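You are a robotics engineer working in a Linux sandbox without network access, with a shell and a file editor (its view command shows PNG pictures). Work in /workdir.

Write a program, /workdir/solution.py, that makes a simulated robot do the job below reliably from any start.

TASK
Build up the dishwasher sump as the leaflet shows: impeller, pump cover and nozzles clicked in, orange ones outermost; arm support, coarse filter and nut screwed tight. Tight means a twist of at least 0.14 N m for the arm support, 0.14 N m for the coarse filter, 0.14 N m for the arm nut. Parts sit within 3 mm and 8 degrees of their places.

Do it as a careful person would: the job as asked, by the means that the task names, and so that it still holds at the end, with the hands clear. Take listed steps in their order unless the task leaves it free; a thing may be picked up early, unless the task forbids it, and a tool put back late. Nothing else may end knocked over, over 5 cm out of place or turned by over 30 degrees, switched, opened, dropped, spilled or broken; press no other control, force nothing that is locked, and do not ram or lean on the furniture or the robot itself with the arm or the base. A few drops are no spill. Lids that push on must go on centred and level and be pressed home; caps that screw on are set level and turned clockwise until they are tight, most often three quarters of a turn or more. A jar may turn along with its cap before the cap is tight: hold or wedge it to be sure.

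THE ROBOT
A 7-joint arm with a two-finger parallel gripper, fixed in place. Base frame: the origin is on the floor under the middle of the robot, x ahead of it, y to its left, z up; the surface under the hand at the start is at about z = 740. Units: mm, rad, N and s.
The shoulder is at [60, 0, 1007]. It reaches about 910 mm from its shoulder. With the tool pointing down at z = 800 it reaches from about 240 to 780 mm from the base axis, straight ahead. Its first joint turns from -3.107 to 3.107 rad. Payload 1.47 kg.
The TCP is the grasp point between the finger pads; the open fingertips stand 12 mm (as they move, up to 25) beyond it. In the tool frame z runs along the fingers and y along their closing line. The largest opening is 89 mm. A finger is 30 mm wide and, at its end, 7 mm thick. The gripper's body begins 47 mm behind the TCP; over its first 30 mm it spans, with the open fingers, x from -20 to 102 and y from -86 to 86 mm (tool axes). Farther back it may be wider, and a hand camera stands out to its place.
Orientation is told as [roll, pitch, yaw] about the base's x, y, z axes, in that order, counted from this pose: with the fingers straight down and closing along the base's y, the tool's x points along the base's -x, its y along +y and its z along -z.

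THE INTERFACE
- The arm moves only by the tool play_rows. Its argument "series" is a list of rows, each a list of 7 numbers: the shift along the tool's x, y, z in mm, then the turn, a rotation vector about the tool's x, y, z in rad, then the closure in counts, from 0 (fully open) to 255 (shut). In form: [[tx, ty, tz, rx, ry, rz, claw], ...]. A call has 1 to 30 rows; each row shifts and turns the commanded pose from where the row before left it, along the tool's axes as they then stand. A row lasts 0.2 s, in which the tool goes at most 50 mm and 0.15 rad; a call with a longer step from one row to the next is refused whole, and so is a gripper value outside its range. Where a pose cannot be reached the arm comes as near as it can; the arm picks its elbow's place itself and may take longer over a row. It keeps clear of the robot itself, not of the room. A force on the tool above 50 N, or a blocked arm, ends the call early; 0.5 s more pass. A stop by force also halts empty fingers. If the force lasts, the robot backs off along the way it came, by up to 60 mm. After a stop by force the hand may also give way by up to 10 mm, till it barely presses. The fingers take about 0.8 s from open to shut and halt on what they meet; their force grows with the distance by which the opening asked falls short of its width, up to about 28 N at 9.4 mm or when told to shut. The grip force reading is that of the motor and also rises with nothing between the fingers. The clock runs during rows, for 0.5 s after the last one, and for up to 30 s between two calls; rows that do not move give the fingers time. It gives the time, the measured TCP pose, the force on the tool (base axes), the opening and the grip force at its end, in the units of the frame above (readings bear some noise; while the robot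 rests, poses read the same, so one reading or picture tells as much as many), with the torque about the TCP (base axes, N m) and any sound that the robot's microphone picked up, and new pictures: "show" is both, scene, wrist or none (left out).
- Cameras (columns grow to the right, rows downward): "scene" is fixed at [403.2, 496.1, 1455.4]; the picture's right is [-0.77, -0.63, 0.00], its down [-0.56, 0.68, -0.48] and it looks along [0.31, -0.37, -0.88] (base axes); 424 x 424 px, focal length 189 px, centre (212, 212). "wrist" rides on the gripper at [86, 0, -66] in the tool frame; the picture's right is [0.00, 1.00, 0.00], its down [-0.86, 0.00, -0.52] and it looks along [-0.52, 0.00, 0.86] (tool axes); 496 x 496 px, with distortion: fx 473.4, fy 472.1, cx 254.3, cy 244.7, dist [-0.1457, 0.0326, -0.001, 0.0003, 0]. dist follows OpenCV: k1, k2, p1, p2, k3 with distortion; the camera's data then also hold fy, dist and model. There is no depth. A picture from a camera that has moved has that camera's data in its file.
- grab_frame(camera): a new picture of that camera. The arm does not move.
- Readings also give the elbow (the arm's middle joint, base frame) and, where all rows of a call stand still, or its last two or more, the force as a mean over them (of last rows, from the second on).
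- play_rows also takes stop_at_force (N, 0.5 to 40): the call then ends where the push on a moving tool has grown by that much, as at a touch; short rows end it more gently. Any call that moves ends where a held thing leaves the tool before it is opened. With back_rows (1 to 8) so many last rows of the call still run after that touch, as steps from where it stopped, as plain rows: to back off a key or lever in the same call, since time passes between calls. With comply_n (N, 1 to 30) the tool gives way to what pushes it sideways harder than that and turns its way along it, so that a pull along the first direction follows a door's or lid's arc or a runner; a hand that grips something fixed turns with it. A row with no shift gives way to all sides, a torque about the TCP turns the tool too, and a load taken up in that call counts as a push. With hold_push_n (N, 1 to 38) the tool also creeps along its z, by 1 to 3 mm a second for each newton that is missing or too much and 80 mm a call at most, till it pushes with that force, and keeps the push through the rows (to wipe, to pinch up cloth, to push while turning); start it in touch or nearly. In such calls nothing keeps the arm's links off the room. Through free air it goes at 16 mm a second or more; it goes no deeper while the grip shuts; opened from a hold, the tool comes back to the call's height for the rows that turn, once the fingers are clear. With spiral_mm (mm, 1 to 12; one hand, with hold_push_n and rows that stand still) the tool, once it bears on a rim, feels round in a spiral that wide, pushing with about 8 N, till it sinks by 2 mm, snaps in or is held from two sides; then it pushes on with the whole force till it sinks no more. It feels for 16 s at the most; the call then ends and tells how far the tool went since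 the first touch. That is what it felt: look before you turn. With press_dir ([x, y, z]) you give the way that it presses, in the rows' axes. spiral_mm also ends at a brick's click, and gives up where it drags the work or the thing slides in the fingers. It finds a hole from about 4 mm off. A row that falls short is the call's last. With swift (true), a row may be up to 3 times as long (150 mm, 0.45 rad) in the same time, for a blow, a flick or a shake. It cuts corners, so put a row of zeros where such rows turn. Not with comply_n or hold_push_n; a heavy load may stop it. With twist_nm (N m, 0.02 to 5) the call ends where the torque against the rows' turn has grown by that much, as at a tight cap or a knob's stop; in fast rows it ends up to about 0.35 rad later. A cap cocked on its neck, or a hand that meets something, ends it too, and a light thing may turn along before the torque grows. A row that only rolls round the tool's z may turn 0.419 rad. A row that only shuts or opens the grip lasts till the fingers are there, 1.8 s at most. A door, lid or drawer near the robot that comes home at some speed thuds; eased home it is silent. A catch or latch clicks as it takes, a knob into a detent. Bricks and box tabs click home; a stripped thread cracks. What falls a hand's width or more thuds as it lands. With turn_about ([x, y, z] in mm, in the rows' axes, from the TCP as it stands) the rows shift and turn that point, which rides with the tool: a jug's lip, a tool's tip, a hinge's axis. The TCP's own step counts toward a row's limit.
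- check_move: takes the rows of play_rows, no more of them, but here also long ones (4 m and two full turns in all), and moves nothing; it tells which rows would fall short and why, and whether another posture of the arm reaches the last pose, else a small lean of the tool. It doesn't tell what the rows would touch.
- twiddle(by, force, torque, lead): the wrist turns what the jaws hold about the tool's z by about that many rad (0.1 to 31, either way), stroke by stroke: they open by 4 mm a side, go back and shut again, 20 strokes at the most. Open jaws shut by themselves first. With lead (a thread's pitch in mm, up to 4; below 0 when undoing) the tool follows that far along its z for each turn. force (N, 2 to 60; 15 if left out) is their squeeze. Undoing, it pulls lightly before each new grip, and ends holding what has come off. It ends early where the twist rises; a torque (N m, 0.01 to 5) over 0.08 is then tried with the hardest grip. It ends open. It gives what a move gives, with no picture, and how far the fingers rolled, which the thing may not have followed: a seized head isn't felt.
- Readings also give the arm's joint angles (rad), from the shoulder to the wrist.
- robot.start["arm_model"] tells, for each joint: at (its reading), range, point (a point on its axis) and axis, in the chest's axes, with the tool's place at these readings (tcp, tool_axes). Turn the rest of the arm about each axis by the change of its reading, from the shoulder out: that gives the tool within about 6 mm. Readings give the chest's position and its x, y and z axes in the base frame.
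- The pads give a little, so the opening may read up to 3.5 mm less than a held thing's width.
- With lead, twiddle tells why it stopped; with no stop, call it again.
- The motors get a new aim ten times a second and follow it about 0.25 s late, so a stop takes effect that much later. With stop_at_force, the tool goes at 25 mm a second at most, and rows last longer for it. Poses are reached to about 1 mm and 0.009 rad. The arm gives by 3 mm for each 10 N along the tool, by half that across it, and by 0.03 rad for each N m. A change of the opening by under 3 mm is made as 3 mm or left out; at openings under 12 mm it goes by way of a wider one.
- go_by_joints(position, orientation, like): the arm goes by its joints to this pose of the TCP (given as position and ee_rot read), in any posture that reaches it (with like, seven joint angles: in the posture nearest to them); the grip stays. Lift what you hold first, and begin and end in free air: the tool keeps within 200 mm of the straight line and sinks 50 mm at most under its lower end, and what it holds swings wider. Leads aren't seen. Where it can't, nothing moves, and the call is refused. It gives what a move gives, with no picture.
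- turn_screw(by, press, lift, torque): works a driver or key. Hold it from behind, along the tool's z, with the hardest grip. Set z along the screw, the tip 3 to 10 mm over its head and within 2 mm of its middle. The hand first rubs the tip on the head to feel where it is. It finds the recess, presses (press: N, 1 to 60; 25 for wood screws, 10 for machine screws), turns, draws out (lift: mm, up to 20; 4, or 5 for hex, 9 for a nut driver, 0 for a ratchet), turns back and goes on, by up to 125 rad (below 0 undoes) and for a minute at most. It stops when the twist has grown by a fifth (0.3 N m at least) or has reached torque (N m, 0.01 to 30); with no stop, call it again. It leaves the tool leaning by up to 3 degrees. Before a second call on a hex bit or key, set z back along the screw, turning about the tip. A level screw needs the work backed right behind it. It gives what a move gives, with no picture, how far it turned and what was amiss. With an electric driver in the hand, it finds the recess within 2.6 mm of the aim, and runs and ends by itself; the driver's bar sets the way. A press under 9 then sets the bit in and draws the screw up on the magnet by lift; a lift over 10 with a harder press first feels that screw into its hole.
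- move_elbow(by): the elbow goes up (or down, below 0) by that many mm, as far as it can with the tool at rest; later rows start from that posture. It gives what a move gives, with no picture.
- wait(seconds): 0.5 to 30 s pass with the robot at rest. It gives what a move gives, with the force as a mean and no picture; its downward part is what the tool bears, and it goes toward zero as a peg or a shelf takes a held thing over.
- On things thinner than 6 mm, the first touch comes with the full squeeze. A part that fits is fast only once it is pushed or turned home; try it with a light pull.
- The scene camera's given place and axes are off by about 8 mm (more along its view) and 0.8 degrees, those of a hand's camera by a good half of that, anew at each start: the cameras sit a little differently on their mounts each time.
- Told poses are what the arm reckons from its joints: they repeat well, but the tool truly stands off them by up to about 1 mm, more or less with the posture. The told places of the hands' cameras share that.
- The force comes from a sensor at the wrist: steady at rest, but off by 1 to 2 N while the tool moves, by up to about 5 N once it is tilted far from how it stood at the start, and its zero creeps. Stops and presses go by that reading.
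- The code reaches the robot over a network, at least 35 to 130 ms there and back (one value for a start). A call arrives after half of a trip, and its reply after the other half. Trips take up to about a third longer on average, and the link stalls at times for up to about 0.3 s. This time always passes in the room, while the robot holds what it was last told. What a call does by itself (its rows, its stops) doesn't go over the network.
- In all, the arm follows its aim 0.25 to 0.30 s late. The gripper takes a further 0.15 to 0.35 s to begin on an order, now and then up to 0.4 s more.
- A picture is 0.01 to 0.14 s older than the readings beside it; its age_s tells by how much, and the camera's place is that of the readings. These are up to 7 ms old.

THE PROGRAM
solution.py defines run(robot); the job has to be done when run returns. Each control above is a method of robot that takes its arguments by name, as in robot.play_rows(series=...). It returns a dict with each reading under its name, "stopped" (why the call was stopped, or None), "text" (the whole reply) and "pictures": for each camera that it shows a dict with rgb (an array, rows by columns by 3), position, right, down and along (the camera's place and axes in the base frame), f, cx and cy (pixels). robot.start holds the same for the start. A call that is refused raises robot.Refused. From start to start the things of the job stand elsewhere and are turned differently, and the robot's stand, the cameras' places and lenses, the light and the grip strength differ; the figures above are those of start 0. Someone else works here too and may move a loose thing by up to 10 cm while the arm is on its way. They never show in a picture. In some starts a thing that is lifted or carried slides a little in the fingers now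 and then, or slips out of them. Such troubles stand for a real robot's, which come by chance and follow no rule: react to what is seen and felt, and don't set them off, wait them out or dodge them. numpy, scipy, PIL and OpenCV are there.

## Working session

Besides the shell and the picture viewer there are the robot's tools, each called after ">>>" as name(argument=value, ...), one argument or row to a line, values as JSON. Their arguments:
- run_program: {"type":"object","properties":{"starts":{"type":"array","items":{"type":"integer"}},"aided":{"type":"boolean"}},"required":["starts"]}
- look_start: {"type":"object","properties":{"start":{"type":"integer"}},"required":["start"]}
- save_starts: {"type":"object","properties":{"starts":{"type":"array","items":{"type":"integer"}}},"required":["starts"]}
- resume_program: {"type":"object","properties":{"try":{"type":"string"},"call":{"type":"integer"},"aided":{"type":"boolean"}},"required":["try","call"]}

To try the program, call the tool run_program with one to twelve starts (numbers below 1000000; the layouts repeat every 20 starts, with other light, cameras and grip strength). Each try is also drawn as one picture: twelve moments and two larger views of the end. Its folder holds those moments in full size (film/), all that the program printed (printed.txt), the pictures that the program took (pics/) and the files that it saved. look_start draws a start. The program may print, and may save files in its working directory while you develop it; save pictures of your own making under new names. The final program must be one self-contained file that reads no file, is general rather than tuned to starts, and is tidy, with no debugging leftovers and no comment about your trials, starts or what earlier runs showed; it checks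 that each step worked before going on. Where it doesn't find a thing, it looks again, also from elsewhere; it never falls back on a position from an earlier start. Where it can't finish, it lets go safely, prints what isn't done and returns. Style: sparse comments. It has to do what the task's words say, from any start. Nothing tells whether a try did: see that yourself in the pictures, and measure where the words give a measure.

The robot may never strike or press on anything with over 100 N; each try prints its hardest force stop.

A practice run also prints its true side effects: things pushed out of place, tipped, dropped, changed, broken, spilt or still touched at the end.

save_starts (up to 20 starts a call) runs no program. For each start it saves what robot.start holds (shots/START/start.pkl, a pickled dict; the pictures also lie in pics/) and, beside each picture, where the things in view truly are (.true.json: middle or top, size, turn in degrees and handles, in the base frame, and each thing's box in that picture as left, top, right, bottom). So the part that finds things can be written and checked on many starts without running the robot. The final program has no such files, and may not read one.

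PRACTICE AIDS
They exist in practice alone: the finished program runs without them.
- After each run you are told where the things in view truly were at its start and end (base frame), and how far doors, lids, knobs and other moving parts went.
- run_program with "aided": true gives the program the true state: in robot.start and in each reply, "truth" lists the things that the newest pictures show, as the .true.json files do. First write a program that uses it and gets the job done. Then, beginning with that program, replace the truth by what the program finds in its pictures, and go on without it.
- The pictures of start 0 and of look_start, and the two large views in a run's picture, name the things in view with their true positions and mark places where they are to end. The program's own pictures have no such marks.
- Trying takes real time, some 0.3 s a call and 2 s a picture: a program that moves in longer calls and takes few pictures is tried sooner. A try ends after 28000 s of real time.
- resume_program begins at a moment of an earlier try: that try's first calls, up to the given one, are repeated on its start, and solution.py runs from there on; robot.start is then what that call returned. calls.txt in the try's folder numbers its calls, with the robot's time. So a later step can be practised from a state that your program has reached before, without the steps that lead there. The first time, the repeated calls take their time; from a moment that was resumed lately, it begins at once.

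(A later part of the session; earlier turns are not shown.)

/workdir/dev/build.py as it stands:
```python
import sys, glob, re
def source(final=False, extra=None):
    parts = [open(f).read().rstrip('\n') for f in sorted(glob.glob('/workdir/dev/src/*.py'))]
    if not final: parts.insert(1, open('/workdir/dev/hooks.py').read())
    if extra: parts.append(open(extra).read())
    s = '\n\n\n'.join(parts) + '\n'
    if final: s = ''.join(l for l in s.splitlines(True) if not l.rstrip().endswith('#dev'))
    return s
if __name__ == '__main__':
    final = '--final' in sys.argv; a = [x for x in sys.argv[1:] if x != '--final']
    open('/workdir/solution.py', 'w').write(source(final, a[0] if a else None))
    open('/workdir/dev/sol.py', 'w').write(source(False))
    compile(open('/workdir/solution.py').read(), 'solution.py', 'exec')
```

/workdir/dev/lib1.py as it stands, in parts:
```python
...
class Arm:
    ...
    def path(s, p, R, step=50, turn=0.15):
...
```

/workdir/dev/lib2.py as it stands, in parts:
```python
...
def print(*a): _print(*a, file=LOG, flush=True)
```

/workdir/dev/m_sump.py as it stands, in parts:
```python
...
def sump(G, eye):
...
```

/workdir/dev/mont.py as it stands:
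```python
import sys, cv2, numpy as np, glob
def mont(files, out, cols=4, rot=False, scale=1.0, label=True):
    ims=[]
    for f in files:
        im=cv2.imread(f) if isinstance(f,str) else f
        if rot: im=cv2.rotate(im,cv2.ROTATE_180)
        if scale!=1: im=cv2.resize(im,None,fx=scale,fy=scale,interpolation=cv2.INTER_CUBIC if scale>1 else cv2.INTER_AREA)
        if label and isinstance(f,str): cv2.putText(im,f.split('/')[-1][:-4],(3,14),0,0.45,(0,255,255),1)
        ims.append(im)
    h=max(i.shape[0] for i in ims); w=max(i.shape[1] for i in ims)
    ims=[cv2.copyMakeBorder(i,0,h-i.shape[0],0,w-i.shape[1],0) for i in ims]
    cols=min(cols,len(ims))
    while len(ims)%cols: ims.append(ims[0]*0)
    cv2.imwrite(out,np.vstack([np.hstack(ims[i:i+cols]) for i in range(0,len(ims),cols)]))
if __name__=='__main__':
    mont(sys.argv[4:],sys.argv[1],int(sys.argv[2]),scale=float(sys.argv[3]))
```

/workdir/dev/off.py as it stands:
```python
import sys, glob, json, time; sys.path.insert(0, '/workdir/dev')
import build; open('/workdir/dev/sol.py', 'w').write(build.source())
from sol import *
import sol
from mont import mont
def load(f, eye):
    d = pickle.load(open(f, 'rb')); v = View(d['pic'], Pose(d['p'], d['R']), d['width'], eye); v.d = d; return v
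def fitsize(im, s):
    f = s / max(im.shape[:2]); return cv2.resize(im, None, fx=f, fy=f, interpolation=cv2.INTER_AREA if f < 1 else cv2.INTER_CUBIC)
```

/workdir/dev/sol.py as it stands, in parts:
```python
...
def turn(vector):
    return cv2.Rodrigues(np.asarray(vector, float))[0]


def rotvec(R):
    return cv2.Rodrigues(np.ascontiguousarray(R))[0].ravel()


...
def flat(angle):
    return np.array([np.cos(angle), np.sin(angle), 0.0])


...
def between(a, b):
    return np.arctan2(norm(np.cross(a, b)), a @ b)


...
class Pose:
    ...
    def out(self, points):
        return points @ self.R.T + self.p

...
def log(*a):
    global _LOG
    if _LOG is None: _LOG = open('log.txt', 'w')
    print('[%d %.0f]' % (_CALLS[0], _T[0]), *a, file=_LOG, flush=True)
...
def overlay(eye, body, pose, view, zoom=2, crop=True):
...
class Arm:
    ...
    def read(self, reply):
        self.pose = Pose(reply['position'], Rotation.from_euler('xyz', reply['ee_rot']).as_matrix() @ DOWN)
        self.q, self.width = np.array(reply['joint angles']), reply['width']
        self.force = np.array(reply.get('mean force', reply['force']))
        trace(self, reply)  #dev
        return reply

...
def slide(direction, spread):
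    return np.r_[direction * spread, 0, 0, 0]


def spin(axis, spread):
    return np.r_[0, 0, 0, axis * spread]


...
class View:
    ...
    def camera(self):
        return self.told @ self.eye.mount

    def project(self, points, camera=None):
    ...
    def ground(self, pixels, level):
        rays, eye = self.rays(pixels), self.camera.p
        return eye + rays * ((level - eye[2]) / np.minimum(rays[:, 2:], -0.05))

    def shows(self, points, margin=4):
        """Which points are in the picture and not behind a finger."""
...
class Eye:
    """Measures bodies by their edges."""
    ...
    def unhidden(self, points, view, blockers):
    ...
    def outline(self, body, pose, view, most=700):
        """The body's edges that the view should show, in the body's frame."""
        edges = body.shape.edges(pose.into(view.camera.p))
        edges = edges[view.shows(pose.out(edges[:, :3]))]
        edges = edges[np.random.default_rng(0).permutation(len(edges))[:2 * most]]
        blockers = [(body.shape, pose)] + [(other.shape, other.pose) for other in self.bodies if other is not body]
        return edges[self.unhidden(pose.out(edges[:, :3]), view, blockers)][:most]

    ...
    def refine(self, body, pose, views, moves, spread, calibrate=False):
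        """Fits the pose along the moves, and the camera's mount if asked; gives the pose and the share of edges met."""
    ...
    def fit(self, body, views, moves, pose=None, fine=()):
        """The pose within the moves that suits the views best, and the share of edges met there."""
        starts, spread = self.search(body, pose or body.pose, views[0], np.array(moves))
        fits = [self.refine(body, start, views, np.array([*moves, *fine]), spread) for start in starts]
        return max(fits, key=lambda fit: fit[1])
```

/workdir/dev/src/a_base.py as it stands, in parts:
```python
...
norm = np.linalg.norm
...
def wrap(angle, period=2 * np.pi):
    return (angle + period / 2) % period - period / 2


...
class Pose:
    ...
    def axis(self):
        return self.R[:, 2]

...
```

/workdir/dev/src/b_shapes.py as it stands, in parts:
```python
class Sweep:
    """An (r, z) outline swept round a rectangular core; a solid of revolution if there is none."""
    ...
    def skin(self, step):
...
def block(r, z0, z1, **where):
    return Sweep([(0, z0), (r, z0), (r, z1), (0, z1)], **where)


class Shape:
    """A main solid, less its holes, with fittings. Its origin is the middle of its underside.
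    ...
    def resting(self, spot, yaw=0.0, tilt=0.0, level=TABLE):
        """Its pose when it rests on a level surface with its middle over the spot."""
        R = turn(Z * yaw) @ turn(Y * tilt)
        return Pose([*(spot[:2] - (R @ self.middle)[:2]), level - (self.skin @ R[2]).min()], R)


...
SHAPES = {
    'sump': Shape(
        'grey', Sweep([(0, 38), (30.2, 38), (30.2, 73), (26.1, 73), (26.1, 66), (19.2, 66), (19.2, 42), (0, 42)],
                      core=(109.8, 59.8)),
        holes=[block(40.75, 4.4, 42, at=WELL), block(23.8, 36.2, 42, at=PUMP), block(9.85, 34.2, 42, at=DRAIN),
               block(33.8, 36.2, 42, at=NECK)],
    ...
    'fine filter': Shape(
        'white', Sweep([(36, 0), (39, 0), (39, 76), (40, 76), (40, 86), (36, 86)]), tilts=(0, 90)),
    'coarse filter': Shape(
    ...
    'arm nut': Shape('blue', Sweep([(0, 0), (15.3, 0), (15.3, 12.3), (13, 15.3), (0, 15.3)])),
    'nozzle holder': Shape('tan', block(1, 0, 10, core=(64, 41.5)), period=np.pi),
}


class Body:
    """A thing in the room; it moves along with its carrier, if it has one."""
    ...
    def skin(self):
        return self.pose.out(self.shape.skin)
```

```bash
cd /workdir/dev; cat > t4.py <<'E'
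from off import *
import pickle
mounts = {}
for d in sorted(glob.glob('/workdir/runs/01[01]_start*')):
    T = json.load(open(d + '/truth.json')); t = [t for t in T if t['name'] == 'dishwasher sump'][0]
    eye = Eye(); sump = Body('sump', Pose([*t['centre'][:2], 740], turn(Z * np.radians(t['yaw']))))
    V = [load(f, eye) for f in sorted(glob.glob(d + '/c*.pkl'))]; t0 = time.time()
    M = np.array([slide(X, 15), slide(Y, 15), spin(Z, 0.1)])
    pose, s = eye.refine(sump, sump.pose, V[:3], M, 14, True)
    pose, s = eye.refine(sump, pose, V, M, 5, True); m1 = eye.mount
    S = [v for v in (load(f, eye) for f in sorted(glob.glob(d + '/v*.pkl'))) if len(eye.outline(sump, pose, v)) > 200]
    pose2, s2 = eye.refine(sump, pose, V + S, np.array([*M, slide(Z, 3)]), 3, True)
    print(d[-2:], pose.p[:2] - t['centre'][:2], '%.2f' % s, m1.p, rotvec(m1.R) * 200, '|', pose2.p - [*t['centre'][:2], 740], '%.2f' % s2, eye.mount.p - m1.p, (rotvec(eye.mount.R) - rotvec(m1.R)) * 200, '%.1fs' % (time.time() - t0), np.median(V[0].rgb))
    mounts[d] = (eye.mount.p, eye.mount.R)
pickle.dump(mounts, open('/workdir/tmp/mounts.pkl', 'wb'))
E
python3 t4.py; python3 - <<'E'
import pickle,glob,sys
sys.path.insert(0,'/workdir/dev')
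from mont import mont
ims=[pickle.load(open(d+('/v09.pkl' if d[-2:] not in ('22','24') else '/v10.pkl'),'rb'))['pic']['rgb'][...,::-1].copy() for d in sorted(glob.glob('/workdir/runs/01[01]_start*'))]
mont(ims,'/workdir/tmp/a.png',5,scale=0.66)
E
```

```text
20 [-0.9   0.99] 0.78 [ 5.35 -0.09 -5.11] [1.89 1.9  0.58] | [-0.9   1.01 -0.12] 0.81 [0.32 0.   0.12] [ 0.04 -0.35  0.51] 1.4s 106.0
21 [-0.65 -0.77] 0.82 [-7.02  3.94 -3.42] [-0.16 -1.15 -0.4 ] | [-0.64 -0.77 -0.49] 0.83 [ 0.65 -0.27  0.38] [ 0.02 -0.74  1.07] 1.3s 91.0
22 [ 0.11 -0.98] 0.79 [ 2.6  -2.44  6.17] [0.88 0.62 0.43] | [ 0.12 -0.97 -0.59] 0.80 [-0.79 -0.27  0.47] [ 0.05  0.97 -1.68] 1.4s 80.0
23 [-0.75 -0.95] 0.82 [-2.03 -1.25 -7.81] [-0.27  0.89  0.49] | [-0.75 -0.94 -0.88] 0.83 [-0.04 -0.29  0.68] [ 0.12 -0.01  0.23] 1.4s 101.0
24 [ 0.32 -0.2 ] 0.80 [ 3.64  3.33 -2.04] [0.2  1.7  0.51] | [ 0.31 -0.19 -0.32] 0.81 [-1.03 -0.16  0.26] [ 0.02  0.97 -0.63] 1.4s 98.0
25 [0.24 0.25] 0.83 [-0.06 -4.19 -2.18] [-2.11  0.09 -0.94] | [ 0.25  0.27 -0.35] 0.84 [ 0.54 -0.2   0.29] [-0.02 -0.64  1.1 ] 1.4s 101.0
26 [ 0.83 -0.49] 0.82 [ 4.21 -3.94  2.81] [0.79 0.08 0.06] | [ 0.82 -0.46 -1.04] 0.84 [-0.88 -0.49  0.87] [ 0.06  0.95 -1.25] 1.4s 117.0
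27 [0.72 0.39] 0.76 [ 3.38  1.03 -1.76] [-0.43  0.49  0.01] | [ 0.72  0.4  -0.11] 0.75 [-0.5   0.03  0.03] [ 0.07  0.56 -0.79] 1.4s 113.0
28 [-0.59  0.49] 0.75 [ 4.14  1.45 -0.96] [ 0.83  0.16 -0.27] | [-0.51  0.23  0.4 ] 0.77 [ 1.13  0.2  -0.38] [-0.05 -1.26  1.71] 1.4s 99.0
29 [0.65 0.24] 0.72 [-1.28 -3.22 -6.99] [2.17 2.02 1.39] | [ 0.65  0.23 -0.43] 0.75 [ 0.4  -0.3   0.39] [-0.07 -0.32 -0.06] 1.4s 85.0
30 [-0.01  0.13] 0.80 [-3.25 -0.31 -2.33] [0.66 0.81 0.76] | [-0.    0.15 -0.3 ] 0.81 [-0.1  -0.11  0.21] [0.04 0.02 0.37] 1.4s 113.0
31 [-0.29  1.9 ] 0.76 [-0.29 -1.18 -9.07] [0.35 1.68 0.07] | [-0.28  1.88  0.2 ] 0.78 [-0.07 -0.   -0.23] [-0.07 -0.07  0.75] 1.4s 78.0
32 [-1.02  0.07] 0.85 [3.22 2.09 3.63] [ 0.61 -0.16 -0.23] | [-1.    0.07 -0.34] 0.87 [ 0.98 -0.14  0.31] [ 0.01 -1.13  1.58] 1.4s 101.0
33 [0.56 1.35] 0.75 [-6.71  5.57  0.82] [ 0.41 -0.41  0.12] | [0.55 1.36 0.28] 0.76 [-0.46 -0.03 -0.29] [-0.16  0.58 -0.96] 1.4s 117.0
34 [0.91 0.04] 0.81 [1.71 2.54 7.37] [0.2  2.27 1.2 ] | [ 0.92  0.04 -0.71] 0.81 [-0.08 -0.39  0.62] [-0.01  0.13 -0.33] 1.4s 88.0
35 [-0.36 -0.72] 0.83 [-1.36 -0.8  -7.52] [-0.24  0.19  0.04] | [-0.39 -0.6  -0.27] 0.84 [-0.59 -0.08  0.24] [ 0.04  0.65 -1.  ] 1.4s 99.0
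36 [-0.11  0.07] 0.82 [ 2.11 -2.66 -5.2 ] [-0.25 -0.59 -1.05] | [-0.11  0.05 -0.71] 0.83 [ 0.11 -0.32  0.57] [ 0.04 -0.15  0.36] 1.3s 88.0
37 [1.01 0.23] 0.82 [ 5.8   4.55 -4.9 ] [-0.22 -1.58 -1.34] | [ 1.01  0.24 -0.35] 0.83 [ 0.09 -0.11  0.31] [ 0.04 -0.18  0.54] 1.3s 109.0
38 [1.21 1.03] 0.80 [-0.55  0.56 -8.93] [1.24 1.96 0.64] | [ 1.21  0.99 -0.24] 0.82 [ 0.25 -0.19  0.21] [-0.06 -0.25  0.31] 1.3s 97.0
39 [0.12 0.19] 0.80 [-1.76 -4.81 -1.18] [-1.76  0.15  0.17] | [ 0.12  0.2  -0.13] 0.82 [-0.42 -0.05  0.1 ] [ 0.01  0.47 -0.69] 1.3s 88.0
```

View /workdir/tmp/a.png

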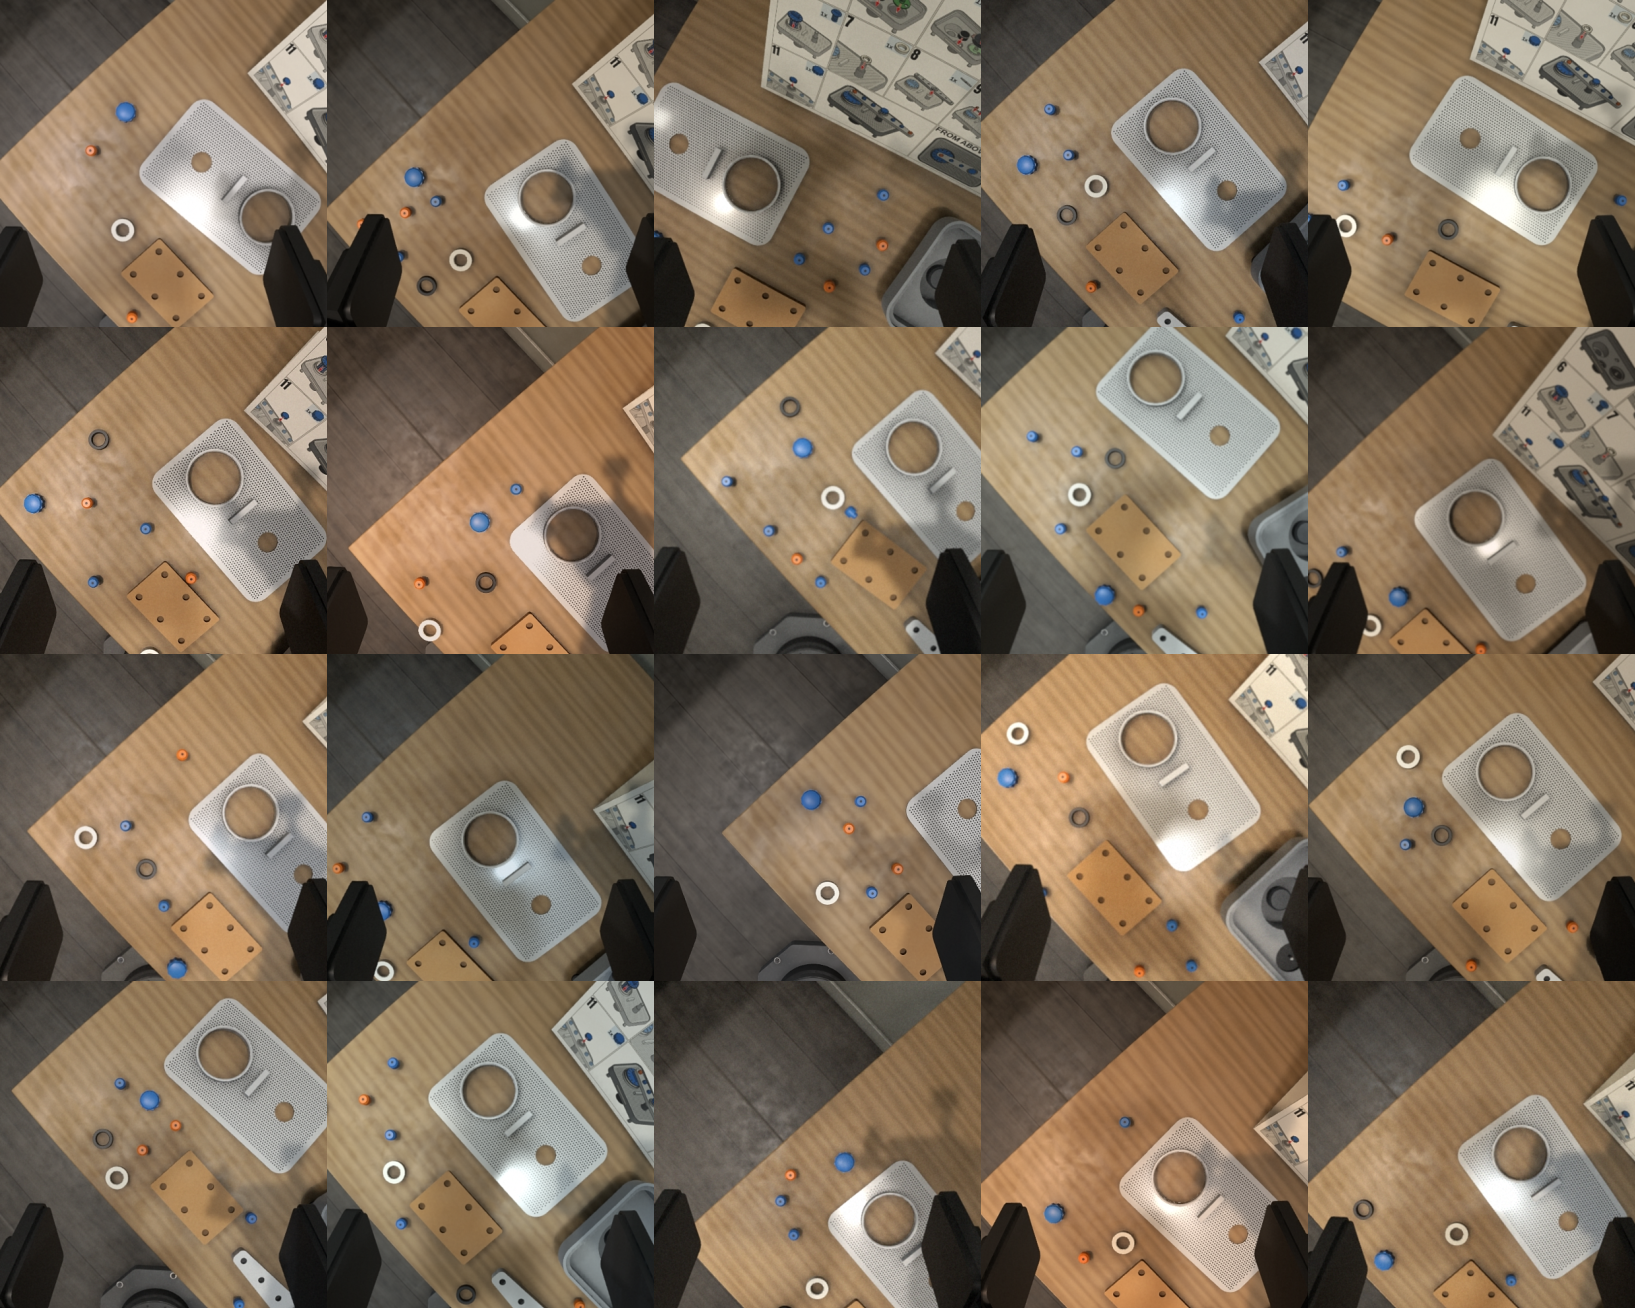

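```bash
cd /workdir/dev; cat >> off.py <<'E'
NAMES = {'dishwasher sump': 'sump', 'pump impeller': 'impeller'}
MOUNTS = pickle.load(open('/workdir/tmp/mounts.pkl', 'rb'))
def scene(d):
    eye = Eye(); eye.mount = Pose(*MOUNTS[d])
    T = json.load(open(d + '/truth.json'))
    for t in T: t['name'] = NAMES.get(t['name'], t['name'])
    return eye, T, [load(f, eye) for f in sorted(glob.glob(d + '/v*.pkl'))]
DIRS = sorted(glob.glob('/workdir/runs/01[01]_start*'))
E
cat > t5.py <<'E'
from off import *
import collections
S = collections.defaultdict(list)
def feat(rgb):
    a = np.log(cv2.GaussianBlur(rgb.astype(np.float32), (0, 0), 1.0) + 6); return np.dstack([a[..., 0] - a[..., 2], a[..., 1] - (a[..., 0] + a[..., 2]) / 2, a.mean(2)])
for d in DIRS:
    eye, T, V = scene(d); F = [feat(v.rgb) for v in V]
    allp = np.vstack([f[::4, ::4].reshape(-1, 3) for f in F]); wood = allp[(allp[:, 0] > 0.33) & (allp[:, 2] > 4)]; tab = np.median(wood, 0)
    S['table'].append(tab); S['tablespread'].append(np.percentile(wood[:, 0], 2) - tab[0] + np.zeros(3)); S['tablehi'].append(np.percentile(wood, 99.5, 0) - tab)
    for t in T:
        if t['name'] not in SHAPES or t['name'] in ('coarse filter',): continue
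        sh = SHAPES[t['name']]; pose = sh.resting(np.array(t['centre']), np.radians(t['yaw']), np.radians(t['tilt'])); b = Body(t['name'], pose)
        for v, f in zip(V, F):
            P = b.skin()
            if v.shows(P).mean() < .9: continue
            P = P[eye.unhidden(P, v, [(sh, pose)])]; px = v.project(P).round().astype(int)
            S[t['name']].append(np.median(f[px[:, 1], px[:, 0]], 0) - tab)
for k, a in S.items(): a = np.array(a); print('%-15s' % k, len(a), *[np.percentile(a[:, i], [0, 10, 50, 90, 100]) for i in range(3)])
E
python3 t5.py
```

```text
table           20 [0.4  0.42 0.48 0.57 0.61] [0.02 0.03 0.05 0.06 0.07] [4.51 4.54 4.68 4.78 4.83]
tablespread     20 [-0.28 -0.17 -0.12 -0.08 -0.07] [-0.28 -0.17 -0.12 -0.08 -0.07] [-0.28 -0.17 -0.12 -0.08 -0.07]
tablehi         20 [0.18 0.19 0.22 0.24 0.31] [0.02 0.03 0.03 0.04 0.04] [0.32 0.33 0.41 0.49 0.54]
sump            11 [-0.52 -0.48 -0.46 -0.45 -0.43] [-0.04 -0.04 -0.04 -0.04 -0.04] [-0.42 -0.37 -0.17  0.03  0.05]
diverter disc   32 [-0.45 -0.42 -0.39 -0.37 -0.34] [0.18 0.22 0.3  0.35 0.37] [-0.65 -0.48 -0.09  0.13  0.28]
fine filter     23 [-0.4  -0.35 -0.31 -0.26 -0.24] [-0.03 -0.03 -0.02 -0.    0.01] [-0.67 -0.63 -0.29 -0.11  0.03]
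spray arm       19 [-0.43 -0.43 -0.41 -0.39 -0.37] [-0.04 -0.04 -0.04 -0.03 -0.03] [-0.01  0.2   0.3   0.44  0.45]
thrust washer   41 [-0.28 -0.25 -0.2  -0.11 -0.07] [-0.04 -0.04 -0.03 -0.03 -0.02] [-0.61 -0.46 -0.22 -0.06  0.04]
impeller        36 [-0.4  -0.39 -0.38 -0.34 -0.31] [-0.03 -0.03 -0.03 -0.02 -0.01] [0.03 0.22 0.33 0.45 0.62]
pump cover      32 [-0.33 -0.26 -0.2  -0.15 -0.1 ] [-0.04 -0.03 -0.03 -0.02 -0.02] [-1.27 -1.03 -0.62 -0.37 -0.18]
arm support     27 [-0.5  -0.48 -0.4  -0.18 -0.1 ] [-0.05 -0.04 -0.04 -0.02 -0.01] [-1.2  -1.07 -0.62 -0.41 -0.22]
bearing ring    43 [-0.38 -0.36 -0.32 -0.24 -0.21] [-0.04 -0.03 -0.03 -0.02 -0.01] [-0.09  0.28  0.43  0.55  0.73]
blue nozzle     184 [-1.09 -0.96 -0.87 -0.78 -0.65] [-0.09 -0.08 -0.07 -0.05 -0.03] [-0.39 -0.19  0.03  0.16  0.37]
orange nozzle   86 [-0.45  0.34  0.5   0.71  0.81] [-0.06 -0.04 -0.02  0.01  0.02] [-0.43 -0.18  0.    0.18  0.29]
nozzle holder   41 [0.08 0.1  0.15 0.17 0.23] [0.   0.   0.01 0.02 0.03] [-0.12 -0.    0.19  0.3   0.4 ]
check valve     32 [-0.87  0.53  0.64  0.7   0.85] [-0.38 -0.37 -0.35 -0.32 -0.05] [-1.14 -0.72 -0.54 -0.3  -0.22]
arm nut         33 [-1.15 -1.03 -0.93 -0.85 -0.78] [-0.07 -0.07 -0.07 -0.05 -0.05] [-0.36 -0.18  0.04  0.11  0.22]
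filter screen   19 [-0.43 -0.42 -0.41 -0.35 -0.32] [-0.04 -0.04 -0.03 -0.03 -0.02] [0.21 0.25 0.3  0.45 0.49]
```

```bash
cd /workdir/dev; cat > t6.py <<'E'
from off import *
ims=[]
for d in DIRS[:20:4]:
    eye, T, V = scene(d); t = [t for t in T if 'leaflet' in t['name']][0]
    SHAPES['leaflet'] = Shape('white', block(1, 0, 2, core=(147.5, 209)))
    yaw = np.radians(t['yaw'] + 90); sh = SHAPES['leaflet']
    b = Body('leaflet', sh.resting(np.array(t['centre']) - 28 * flat(yaw), yaw, np.radians(-63)))
    W = sorted(V, key=lambda v: -v.shows(b.skin()).mean())[:3]
    pose, s = eye.fit(b, W, [slide(X, 30), slide(Y, 20), spin(flat(yaw + np.pi / 2), 0.1)], fine=[spin(Z, 0.05), slide(Z, 10)])
    print(d[-2:], (pose.p - t['centre']) @ turn(Z * yaw), np.degrees(between(pose.axis, Z)), s, pose.out(sh.skin)[:, 2].min(), pose.out(sh.skin)[:, 2].max())
    ims += [overlay(eye, b, pose, v, 1, False) for v in W[:2]]
mont(ims[:6], '/workdir/tmp/a.png', 3)
E
python3 t6.py
```

```text
20 [-19.57   1.21   0.99] 59.259889310972 0.801184647148829 746.346964148759 1002.6510713972212
24 [-20.36  -0.44   1.29] 59.71918901689065 0.9816701111631099 746.0254271561269 1003.5557737035597
28 [-22.44  -0.12   0.55] 60.79395194962655 0.9575381092436497 743.8558840733369 1004.2142219459981
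32 [-21.01  -0.23  -0.02] 60.0041154842302 0.9782486798195641 744.3566775317723 1002.6113948439648
36 [-18.28  -0.78  -0.19] 59.02932090532904 0.786359293073612 745.4745360983875 1001.1674783011306
```

View /workdir/tmp/a.png

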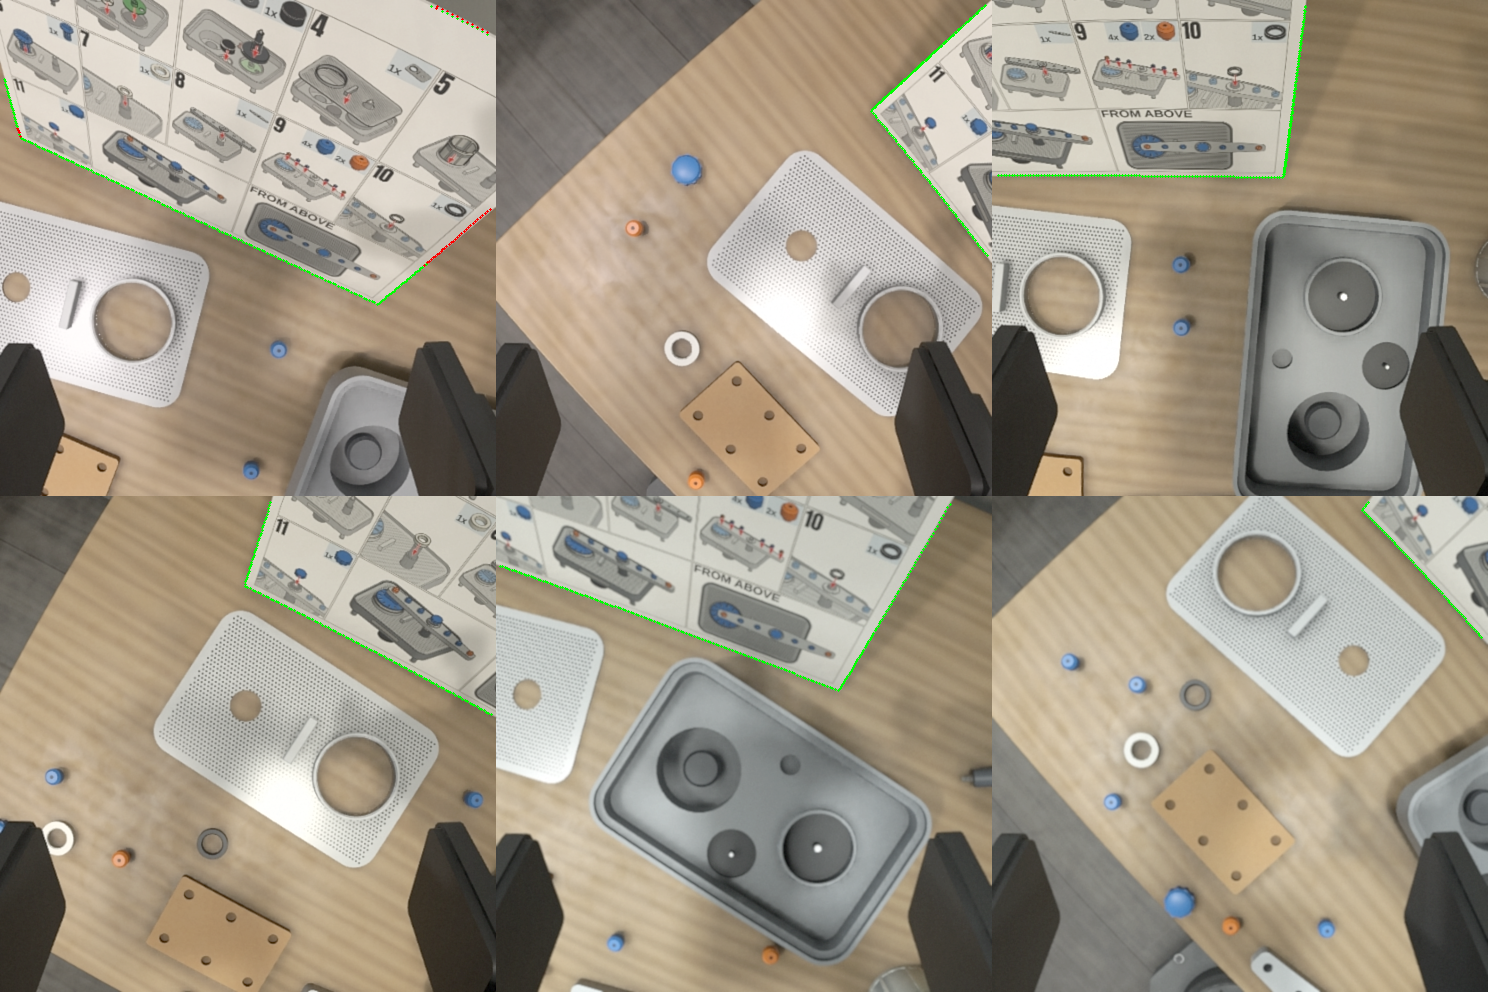

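```bash
cd /workdir/dev; python3 - <<'E'
p='src/b_shapes.py'; s=open(p).read()
s=s.replace("""    'nozzle holder': Shape('tan', block(1, 0, 10, core=(64, 41.5)), period=np.pi),
""","""    'nozzle holder': Shape('tan', block(1, 0, 10, core=(64, 41.5)), period=np.pi),
    'leaflet': Shape('white', block(1, 0, 8, core=(147.5, 209)), tilts=(60,)),
""")
s=s.replace("""'white', Sweep([(36, 0), (39, 0)""","""'grey', Sweep([(36, 0), (39, 0)""")
open(p,'w').write(s)
E
cat > src/e_find.py <<'E'
def ramp(value, start, end):
    return np.clip((value - start) / (end - start), 0, 1)


def chroma(view):
    """Warmth, greenness and lightness of each pixel, as logarithms."""
    red, green, blue = np.log(cv2.GaussianBlur(view.rgb.astype(np.float32), (0, 0), 1.0) + 6).transpose(2, 0, 1)
    return np.dstack([red - blue, green - (red + blue) / 2, (red + green + blue) / 3])


def table_tint(views):
    """The wood's colour: that of the warmer pixels."""
    tints = np.vstack([chroma(view)[::4, ::4].reshape(-1, 3) for view in views])
    split = tints[:, 0].mean()
    for _ in range(8):
        warm = tints[:, 0] > split
        split = (np.median(tints[warm, 0]) + np.median(tints[~warm, 0])) / 2
    return np.median(tints[warm], axis=0)


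def colours(view, wood):
    """How far each pixel is of each colour, from 0 to 1."""
    warm, green, light = (chroma(view) - wood).astype(np.float32).transpose(2, 0, 1)
    layers = {'blue': ramp(-warm, 0.56, 0.72), 'green': ramp(green, 0.1, 0.18),
              'red': ramp(-green, 0.16, 0.25) * ramp(warm, 0.1, 0.3)}
    layers['orange'] = ramp(warm, 0.26, 0.42) * (1 - layers['red'])
    plain = 1 - np.max(list(layers.values()), axis=0)
    grey = ramp(-warm, 0.14, 0.28) * plain
    layers.update(grey=grey, white=grey * ramp(light, -0.45, -0.1), wood=plain - grey,
                  dark=np.maximum(grey * ramp(light, 0.15, -0.15), plain * ramp(light, -0.8, -1.2)),
                  tan=(plain - grey) * ramp(warm, -0.1, 0.25))
    return layers


def loose_moves(shape, pose, reach, angle):
    """The ways in which a resting thing may be off."""
    turns = shape.period or pose.axis[2] < 0.99
    return [slide(X, reach), slide(Y, reach)] + [spin(Z, angle)] * bool(turns)


class Chart:
    """The table from above, put together from views; it finds things by their colour and outline."""
    CELL = 2.0

    def __init__(self, views, wood, level):
        self.views, self.level = views, level
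        self.painted = [colours(view, wood) for view in views]
        frames = [view.ground(np.array([[0, 0], [0, 1], [1, 0], [1, 1.0]]) * view.size, level)[:, :2] for view in views]
        frames = [np.clip(frame, view.camera.p[:2] - 450, view.camera.p[:2] + 450) for frame, view in zip(frames, views)]
        self.corner = np.min(frames, axis=(0, 1))
        size = self.cell(np.max(frames, axis=(0, 1))) + 1
        self.layers = {name: np.zeros(size, np.float32) for name in self.painted[0]}
        weights = np.full(size, 1e-30, np.float32)
        for view, frame, painted in zip(views, frames, self.painted):
            patch = tuple(map(slice, self.cell(frame.min(0)), self.cell(frame.max(0))))
            spots = np.mgrid[patch].transpose(1, 2, 0) * self.CELL + self.corner
            points = np.dstack([spots, np.full(spots.shape[:2], level + 10)])
            weight = view.shows(points.reshape(-1, 3)).reshape(spots.shape[:2])
            weight = weight * np.exp(-norm(spots - view.camera.p[:2], axis=2) / 25)
            pixels = view.project(points).astype(np.float32)
            weights[patch] += weight
            for name, layer in painted.items():
                self.layers[name][patch] += weight * cv2.remap(layer, pixels, None, cv2.INTER_LINEAR)
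        for layer in self.layers.values():
            layer /= weights

    def cell(self, points):
        return np.round((points[..., :2] - self.corner) / self.CELL).astype(int)

    def footprint(self, shape, pose):
        half = int(shape.radius / self.CELL) + 8
        mask = np.zeros((2 * half + 1,) * 2, np.uint8)
        mask[tuple(np.round(pose.out(shape.skin)[:, :2] / self.CELL).astype(int).T + half)] = 1
        return cv2.morphologyEx(mask, cv2.MORPH_CLOSE, np.ones((3, 3)))

    def seeds(self, shape, taken, count):
        """Resting poses at which the shape's colour stands out in its form."""
        layer, found = self.layers[shape.colour], []
        free = np.ones(layer.shape, np.uint8)
        for body in taken:
            cv2.fillConvexPoly(free, cv2.convexHull(self.cell(body.skin())[:, ::-1].astype(np.int32)), 0)
        for tilt in shape.tilts:
            span = 2 * np.pi if tilt % np.pi else shape.period * (shape.radius > 70)
            yaws = np.arange(0, span or 0.1, np.pi / np.clip(shape.radius // 12, 4, 12))
            scores = []
            for yaw in yaws:
                inner = self.footprint(shape, shape.resting(np.zeros(2), yaw, tilt))
                outer = cv2.dilate(inner, cv2.getStructuringElement(cv2.MORPH_ELLIPSE, (11, 11))) - inner
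                scores.append(cv2.filter2D(layer, -1, np.float32(inner / inner.sum() - outer / outer.sum())) * free)
            best = np.max(scores, axis=0)
            peaks = np.argwhere((best == maximum_filter(best, int(shape.radius / self.CELL))) & (best > 0.12))
            for i, j in sorted(peaks, key=lambda peak: -best[tuple(peak)])[:count]:
                spot = self.corner + self.CELL * np.array([i, j])
                yaw = yaws[np.argmax([score[i, j] for score in scores])]
                ways = (yaw, yaw + np.pi) if span > 4 else (yaw,)
                found += [(best[i, j], shape.resting(spot, way, tilt, self.level)) for way in ways]
        return [pose for score, pose in found if score > 0.45 * max(seed[0] for seed in found)]

    def nearest_views(self, body):
        points = body.skin()[::7]
        merit = [view.shows(points).mean() - norm(view.camera.p - body.middle) / 1000 for view in self.views]
        order = np.argsort(merit)[::-1][:2]
        return [i for i in order if i == order[0] or self.views[i].shows(points).mean() > 0.3]

    def weigh(self, eye, body):
        """Fits the body to the views; tells how well its edges and its colour agree with them."""
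        shape, chosen = body.shape, self.nearest_views(body)
        views = [self.views[i] for i in chosen]
        reach = 6 + 0.25 * np.ptp(body.skin()[:, 2])
        moves = loose_moves(shape, body.pose, min(reach, 45), 0.2 if shape.radius > 70 else 0.45)
        body.pose, share = eye.fit(body, views, moves)
        if shape.period and shape.radius < 70:
            body.pose, share = eye.fit(body, views, [spin(body.pose.axis, shape.period / 2)], fine=moves[:2])
        points = body.skin()[::3]
        points = points[eye.unhidden(points, views[0], [(shape, body.pose)] + [(b.shape, b.pose) for b in eye.bodies])]
        if len(points) < 0.04 * len(shape.skin):
            return 0.0
        column, row = np.round(views[0].project(points)).astype(int).T
        return share * ramp(self.painted[chosen[0]][shape.colour][row, column].mean(), 0.1, 0.5)

    def find(self, eye, names):
        """Adds those of the named things that the chart shows to the eye's bodies."""
        names, found = list(names), []
        for large in ('sump', 'leaflet', 'filter screen', 'spray arm', 'coarse filter', 'arm support', 'fine filter', None):
            guesses = []
            for name in sorted(set(names) & {large} if large else set(names)):
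                for pose in self.seeds(SHAPES[name], eye.bodies, names.count(name) + 3):
                    body = Body(name, pose)
                    guesses.append((self.weigh(eye, body), body))
            for merit, body in sorted(guesses, key=lambda guess: -guess[0]):
                clear = all(gap(body.skin()[::5] * [1, 1, 0], other.skin() * [1, 1, 0]) > 3 for other in eye.bodies
                            if other.name == body.name or norm(other.middle - body.middle) < 25)
                seen(body, merit, clear and body.name in names)  #dev
                if body.name in names and merit > 0.3 and clear:
                    names.remove(body.name)
                    found.append(body)
                    eye.bodies.append(body)
            names = [name for name in names if name != large]
        return found
E
cat >> src/a_base.py <<'E'


def gap(points, others):
    return cKDTree(others).query(points)[0].min()
E
cat >> hooks.py <<'E'
SEEN = []
def seen(body, merit, ok): SEEN.append((body, merit, ok))
E
cat > t7.py <<'E'
from off import *
ALL = [n for n in SHAPES] + ['blue nozzle'] * 3 + ['orange nozzle']
for d in DIRS:
    if len(sys.argv) > 1 and d[-2:] not in sys.argv[1:]: continue
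    eye, T, V = scene(d); t0 = time.time()
    ch = Chart(V, table_tint(V), 740); t1 = time.time(); sol.SEEN.clear()
    B = ch.find(eye, ALL); out = []
    for t in T:
        n = t['name'].replace('sump leaflet', 'leaflet'); c = [b for b in B if b.name == n]
        if not c: out.append('MISS %s %s' % (n, t['centre'])); continue
        b = min(c, key=lambda b: norm(b.middle - t['centre'])); e = norm((b.middle - t['centre'])[:2])
        dy = np.degrees(wrap(b.pose.yaw - np.radians(t['yaw']), b.shape.period)) if b.shape.period and not t['tilt'] else 0
        tl = np.degrees(between(b.pose.axis, Z))
        if e > (25 if n == 'leaflet' else 4) or abs(dy) > 5 or (abs(tl - t['tilt']) > 5 and n != 'leaflet'): out.append('OFF %s %s e%.0f y%.0f t%.0f' % (n, t['centre'], e, dy, tl))
    M = {id(b): m for b, m, _ in sol.SEEN}
    low = sorted(B, key=lambda b: M[id(b)])[:3]
    false = sorted([(m, b.name) for b, m, _ in sol.SEEN if b not in B and all(norm(b.middle - o.middle) > b.shape.radius * .6 for o in B if o.name == b.name)])[::-1][:3]
    print(d[-2:], len(B), '%.1f %.1fs' % (t1 - t0, time.time() - t1), out, 'low', ['%s %.2f' % (b.name[-7:], M[id(b)]) for b in low], 'false', ['%s %.2f' % (n[-7:], m) for m, n in false], flush=True)
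E
python3 t7.py
```

```text
20 20 1.0 11.0s ['MISS filter screen [578.0, 409.0, 748.0]', 'OFF leaflet [806.0, 313.0, 873.0] e168 y0 t60'] low ['leaflet 0.30', ' nozzle 0.63', 'arm nut 0.64'] false [' filter 0.72', ' filter 0.70', ' nozzle 0.56']
21 19 0.9 11.9s ['MISS filter screen [522.0, 352.0, 748.0]', 'OFF thrust washer [293.0, 442.0, 744.0] e545 y0 t0', 'MISS nozzle holder [348.0, 315.0, 745.0]', 'OFF leaflet [761.0, 310.0, 873.0] e479 y0 t60'] low [' washer 0.43', 'leaflet 0.57', 'arm nut 0.66'] false [' filter 0.60', ' filter 0.55', ' filter 0.51']
22 19 0.8 11.1s ['OFF thrust washer [78.0, 365.0, 744.0] e601 y0 t0', 'MISS nozzle holder [94.0, 468.0, 745.0]', 'MISS leaflet [417.0, 735.0, 873.0]'] low [' washer 0.59', 'support 0.64', ' filter 0.64'] false [' screen 0.56', ' filter 0.54', ' nozzle 0.53']
23 20 0.8 11.4s ['MISS nozzle holder [398.0, 415.0, 745.0]', 'OFF leaflet [847.0, 298.0, 873.0] e233 y0 t60'] low ['leaflet 0.43', ' washer 0.61', ' filter 0.66'] false [' nozzle 0.56', ' nozzle 0.49', ' nozzle 0.49']
24 19 0.8 12.0s ['MISS nozzle holder [165.0, 468.0, 745.0]', 'MISS leaflet [512.0, 745.0, 873.0]'] low ['arm nut 0.64', 'support 0.64', 'k valve 0.68'] false [' nozzle 0.62', ' nozzle 0.62', ' nozzle 0.60']
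25 21 0.8 11.2s ['OFF thrust washer [492.0, 642.0, 744.0] e574 y0 t0', 'OFF leaflet [805.0, 321.0, 873.0] e175 y0 t60'] low ['leaflet 0.37', ' washer 0.60', 'support 0.68'] false [' filter 0.57', ' nozzle 0.56', ' nozzle 0.55']
26 20 0.8 11.4s ['OFF leaflet [841.0, 256.0, 873.0] e146 y0 t60', 'MISS nozzle holder [398.0, 265.0, 745.0]'] low [' washer 0.36', 'leaflet 0.42', 'support 0.65'] false [' nozzle 0.45', ' nozzle 0.45', 'ray arm 0.44']
27 20 0.8 10.8s ['OFF leaflet [924.0, 349.0, 873.0] e131 y0 t60', 'MISS nozzle holder [510.0, 359.0, 745.0]'] low ['leaflet 0.39', 'support 0.57', ' nozzle 0.59'] false [' nozzle 0.50', ' nozzle 0.48', ' filter 0.48']
28 19 0.8 11.6s ['OFF filter screen [654.0, 561.0, 748.0] e128 y-94 t0', 'MISS bearing ring [436.0, 577.0, 745.0]', 'OFF thrust washer [515.0, 581.0, 744.0] e331 y0 t0', 'OFF leaflet [878.0, 400.0, 873.0] e56 y0 t60', 'MISS nozzle holder [448.0, 465.0, 745.0]'] low [' screen 0.37', 'leaflet 0.39', ' washer 0.46'] false [' filter 0.51', 'mpeller 0.51', ' filter 0.43']
29 18 0.8 10.0s ['MISS filter screen [491.0, 414.0, 748.0]', 'OFF spray arm [279.0, 62.0, 750.0] e16 y0 t0', 'MISS leaflet [715.0, 358.0, 873.0]', 'MISS nozzle holder [298.0, 365.0, 745.0]'] low ['ray arm 0.39', ' washer 0.48', 'k valve 0.59'] false [' filter 0.58', ' filter 0.46', ' nozzle 0.44']
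30 20 0.8 10.5s ['MISS nozzle holder [448.0, 315.0, 745.0]', 'OFF leaflet [889.0, 273.0, 873.0] e175 y0 t60'] low ['leaflet 0.36', ' washer 0.58', 'support 0.59'] false [' nozzle 0.54', ' filter 0.54', 'ng ring 0.42']
31 18 0.8 10.4s ['MISS spray arm [332.0, 123.0, 750.0]', 'OFF impeller [260.0, -293.0, 749.0] e609 y0 t0', 'MISS leaflet [729.0, 195.0, 873.0]', 'MISS nozzle holder [298.0, 365.0, 745.0]'] low ['mpeller 0.38', 'support 0.62', 'arm nut 0.66'] false [' washer 0.55', ' nozzle 0.49', ' filter 0.49']
32 19 0.8 10.2s ['OFF filter screen [696.0, 297.0, 748.0] e1 y180 t0', 'MISS nozzle holder [498.0, 265.0, 745.0]', 'MISS leaflet [924.0, 212.0, 873.0]'] low ['arm nut 0.65', ' filter 0.65', 'support 0.66'] false [' nozzle 0.67', ' nozzle 0.62', ' nozzle 0.61']
33 21 0.8 11.2s ['OFF filter screen [584.0, 533.0, 748.0] e298 y-61 t0', 'OFF spray arm [366.0, 88.0, 750.0] e372 y8 t0', 'OFF leaflet [829.0, 357.0, 873.0] e236 y0 t60'] low [' washer 0.35', 'leaflet 0.38', 'ray arm 0.41'] false [' nozzle 0.52', ' nozzle 0.52', ' nozzle 0.50']
34 19 0.8 10.5s ['MISS leaflet [903.0, 329.0, 873.0]', 'MISS nozzle holder [448.0, 365.0, 745.0]'] low ['support 0.55', 'arm nut 0.64', 'k valve 0.64'] false [' nozzle 0.59', ' nozzle 0.51', ' nozzle 0.48']
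35 19 0.8 10.3s ['OFF filter screen [689.0, 487.0, 748.0] e407 y-84 t0', 'MISS leaflet [937.0, 300.0, 873.0]', 'MISS nozzle holder [498.0, 415.0, 745.0]'] low [' screen 0.38', 'support 0.65', ' filter 0.66'] false [' filter 0.71', ' filter 0.66', ' nozzle 0.66']
36 19 0.8 10.0s ['MISS leaflet [790.0, 372.0, 873.0]', 'MISS nozzle holder [398.0, 465.0, 745.0]'] low [' filter 0.63', ' filter 0.66', 'arm nut 0.66'] false [' nozzle 0.56', ' nozzle 0.50', ' nozzle 0.49']
37 19 0.7 10.0s ['OFF coarse filter [378.0, -312.0, 791.0] e1 y70 t0', 'MISS nozzle holder [348.0, 215.0, 745.0]', 'MISS leaflet [788.0, 33.0, 873.0]'] low ['support 0.62', ' nozzle 0.71', 'arm nut 0.71'] false [' filter 0.60', ' filter 0.56', ' nozzle 0.53']
38 20 0.8 10.2s ['OFF sump [480.0, 24.0, 776.0] e391 y5 t0', 'MISS filter screen [527.0, 368.0, 748.0]', 'OFF fine filter [626.0, -214.0, 783.0] e497 y0 t90', 'OFF thrust washer [258.0, 344.0, 744.0] e571 y0 t0', 'OFF leaflet [770.0, 210.0, 873.0] e392 y0 t60'] low ['leaflet 0.35', 'sump 0.44', ' washer 0.50'] false ['ng ring 0.51', ' filter 0.49', ' filter 0.49']
39 20 0.8 10.4s ['OFF spray arm [349.0, 48.0, 750.0] e53 y-0 t0', 'OFF leaflet [790.0, 238.0, 873.0] e115 y0 t60', 'MISS nozzle holder [348.0, 315.0, 745.0]'] low ['ray arm 0.31', 'leaflet 0.42', 'arm nut 0.64'] false ['support 0.55', ' nozzle 0.47', ' nozzle 0.47']
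```

```bash
cd /workdir/dev; cat > t8.py <<'E'
from off import *
ims=[]
for d in DIRS:
    if d[-2:] not in sys.argv[1:]: continue
    eye, T, V = scene(d); ch = Chart(V, table_tint(V), 740); L = ch.layers
    a = np.dstack([L['white'], L['grey'] * .6, L['tan']]); a = (255 * a).astype(np.uint8)[::-1, ::-1]
    ims.append(np.ascontiguousarray(a[:550]))
mont(ims, '/workdir/tmp/a.png', 2)
E
python3 t8.py 21 38 31 29
```

```text
(no output)
```

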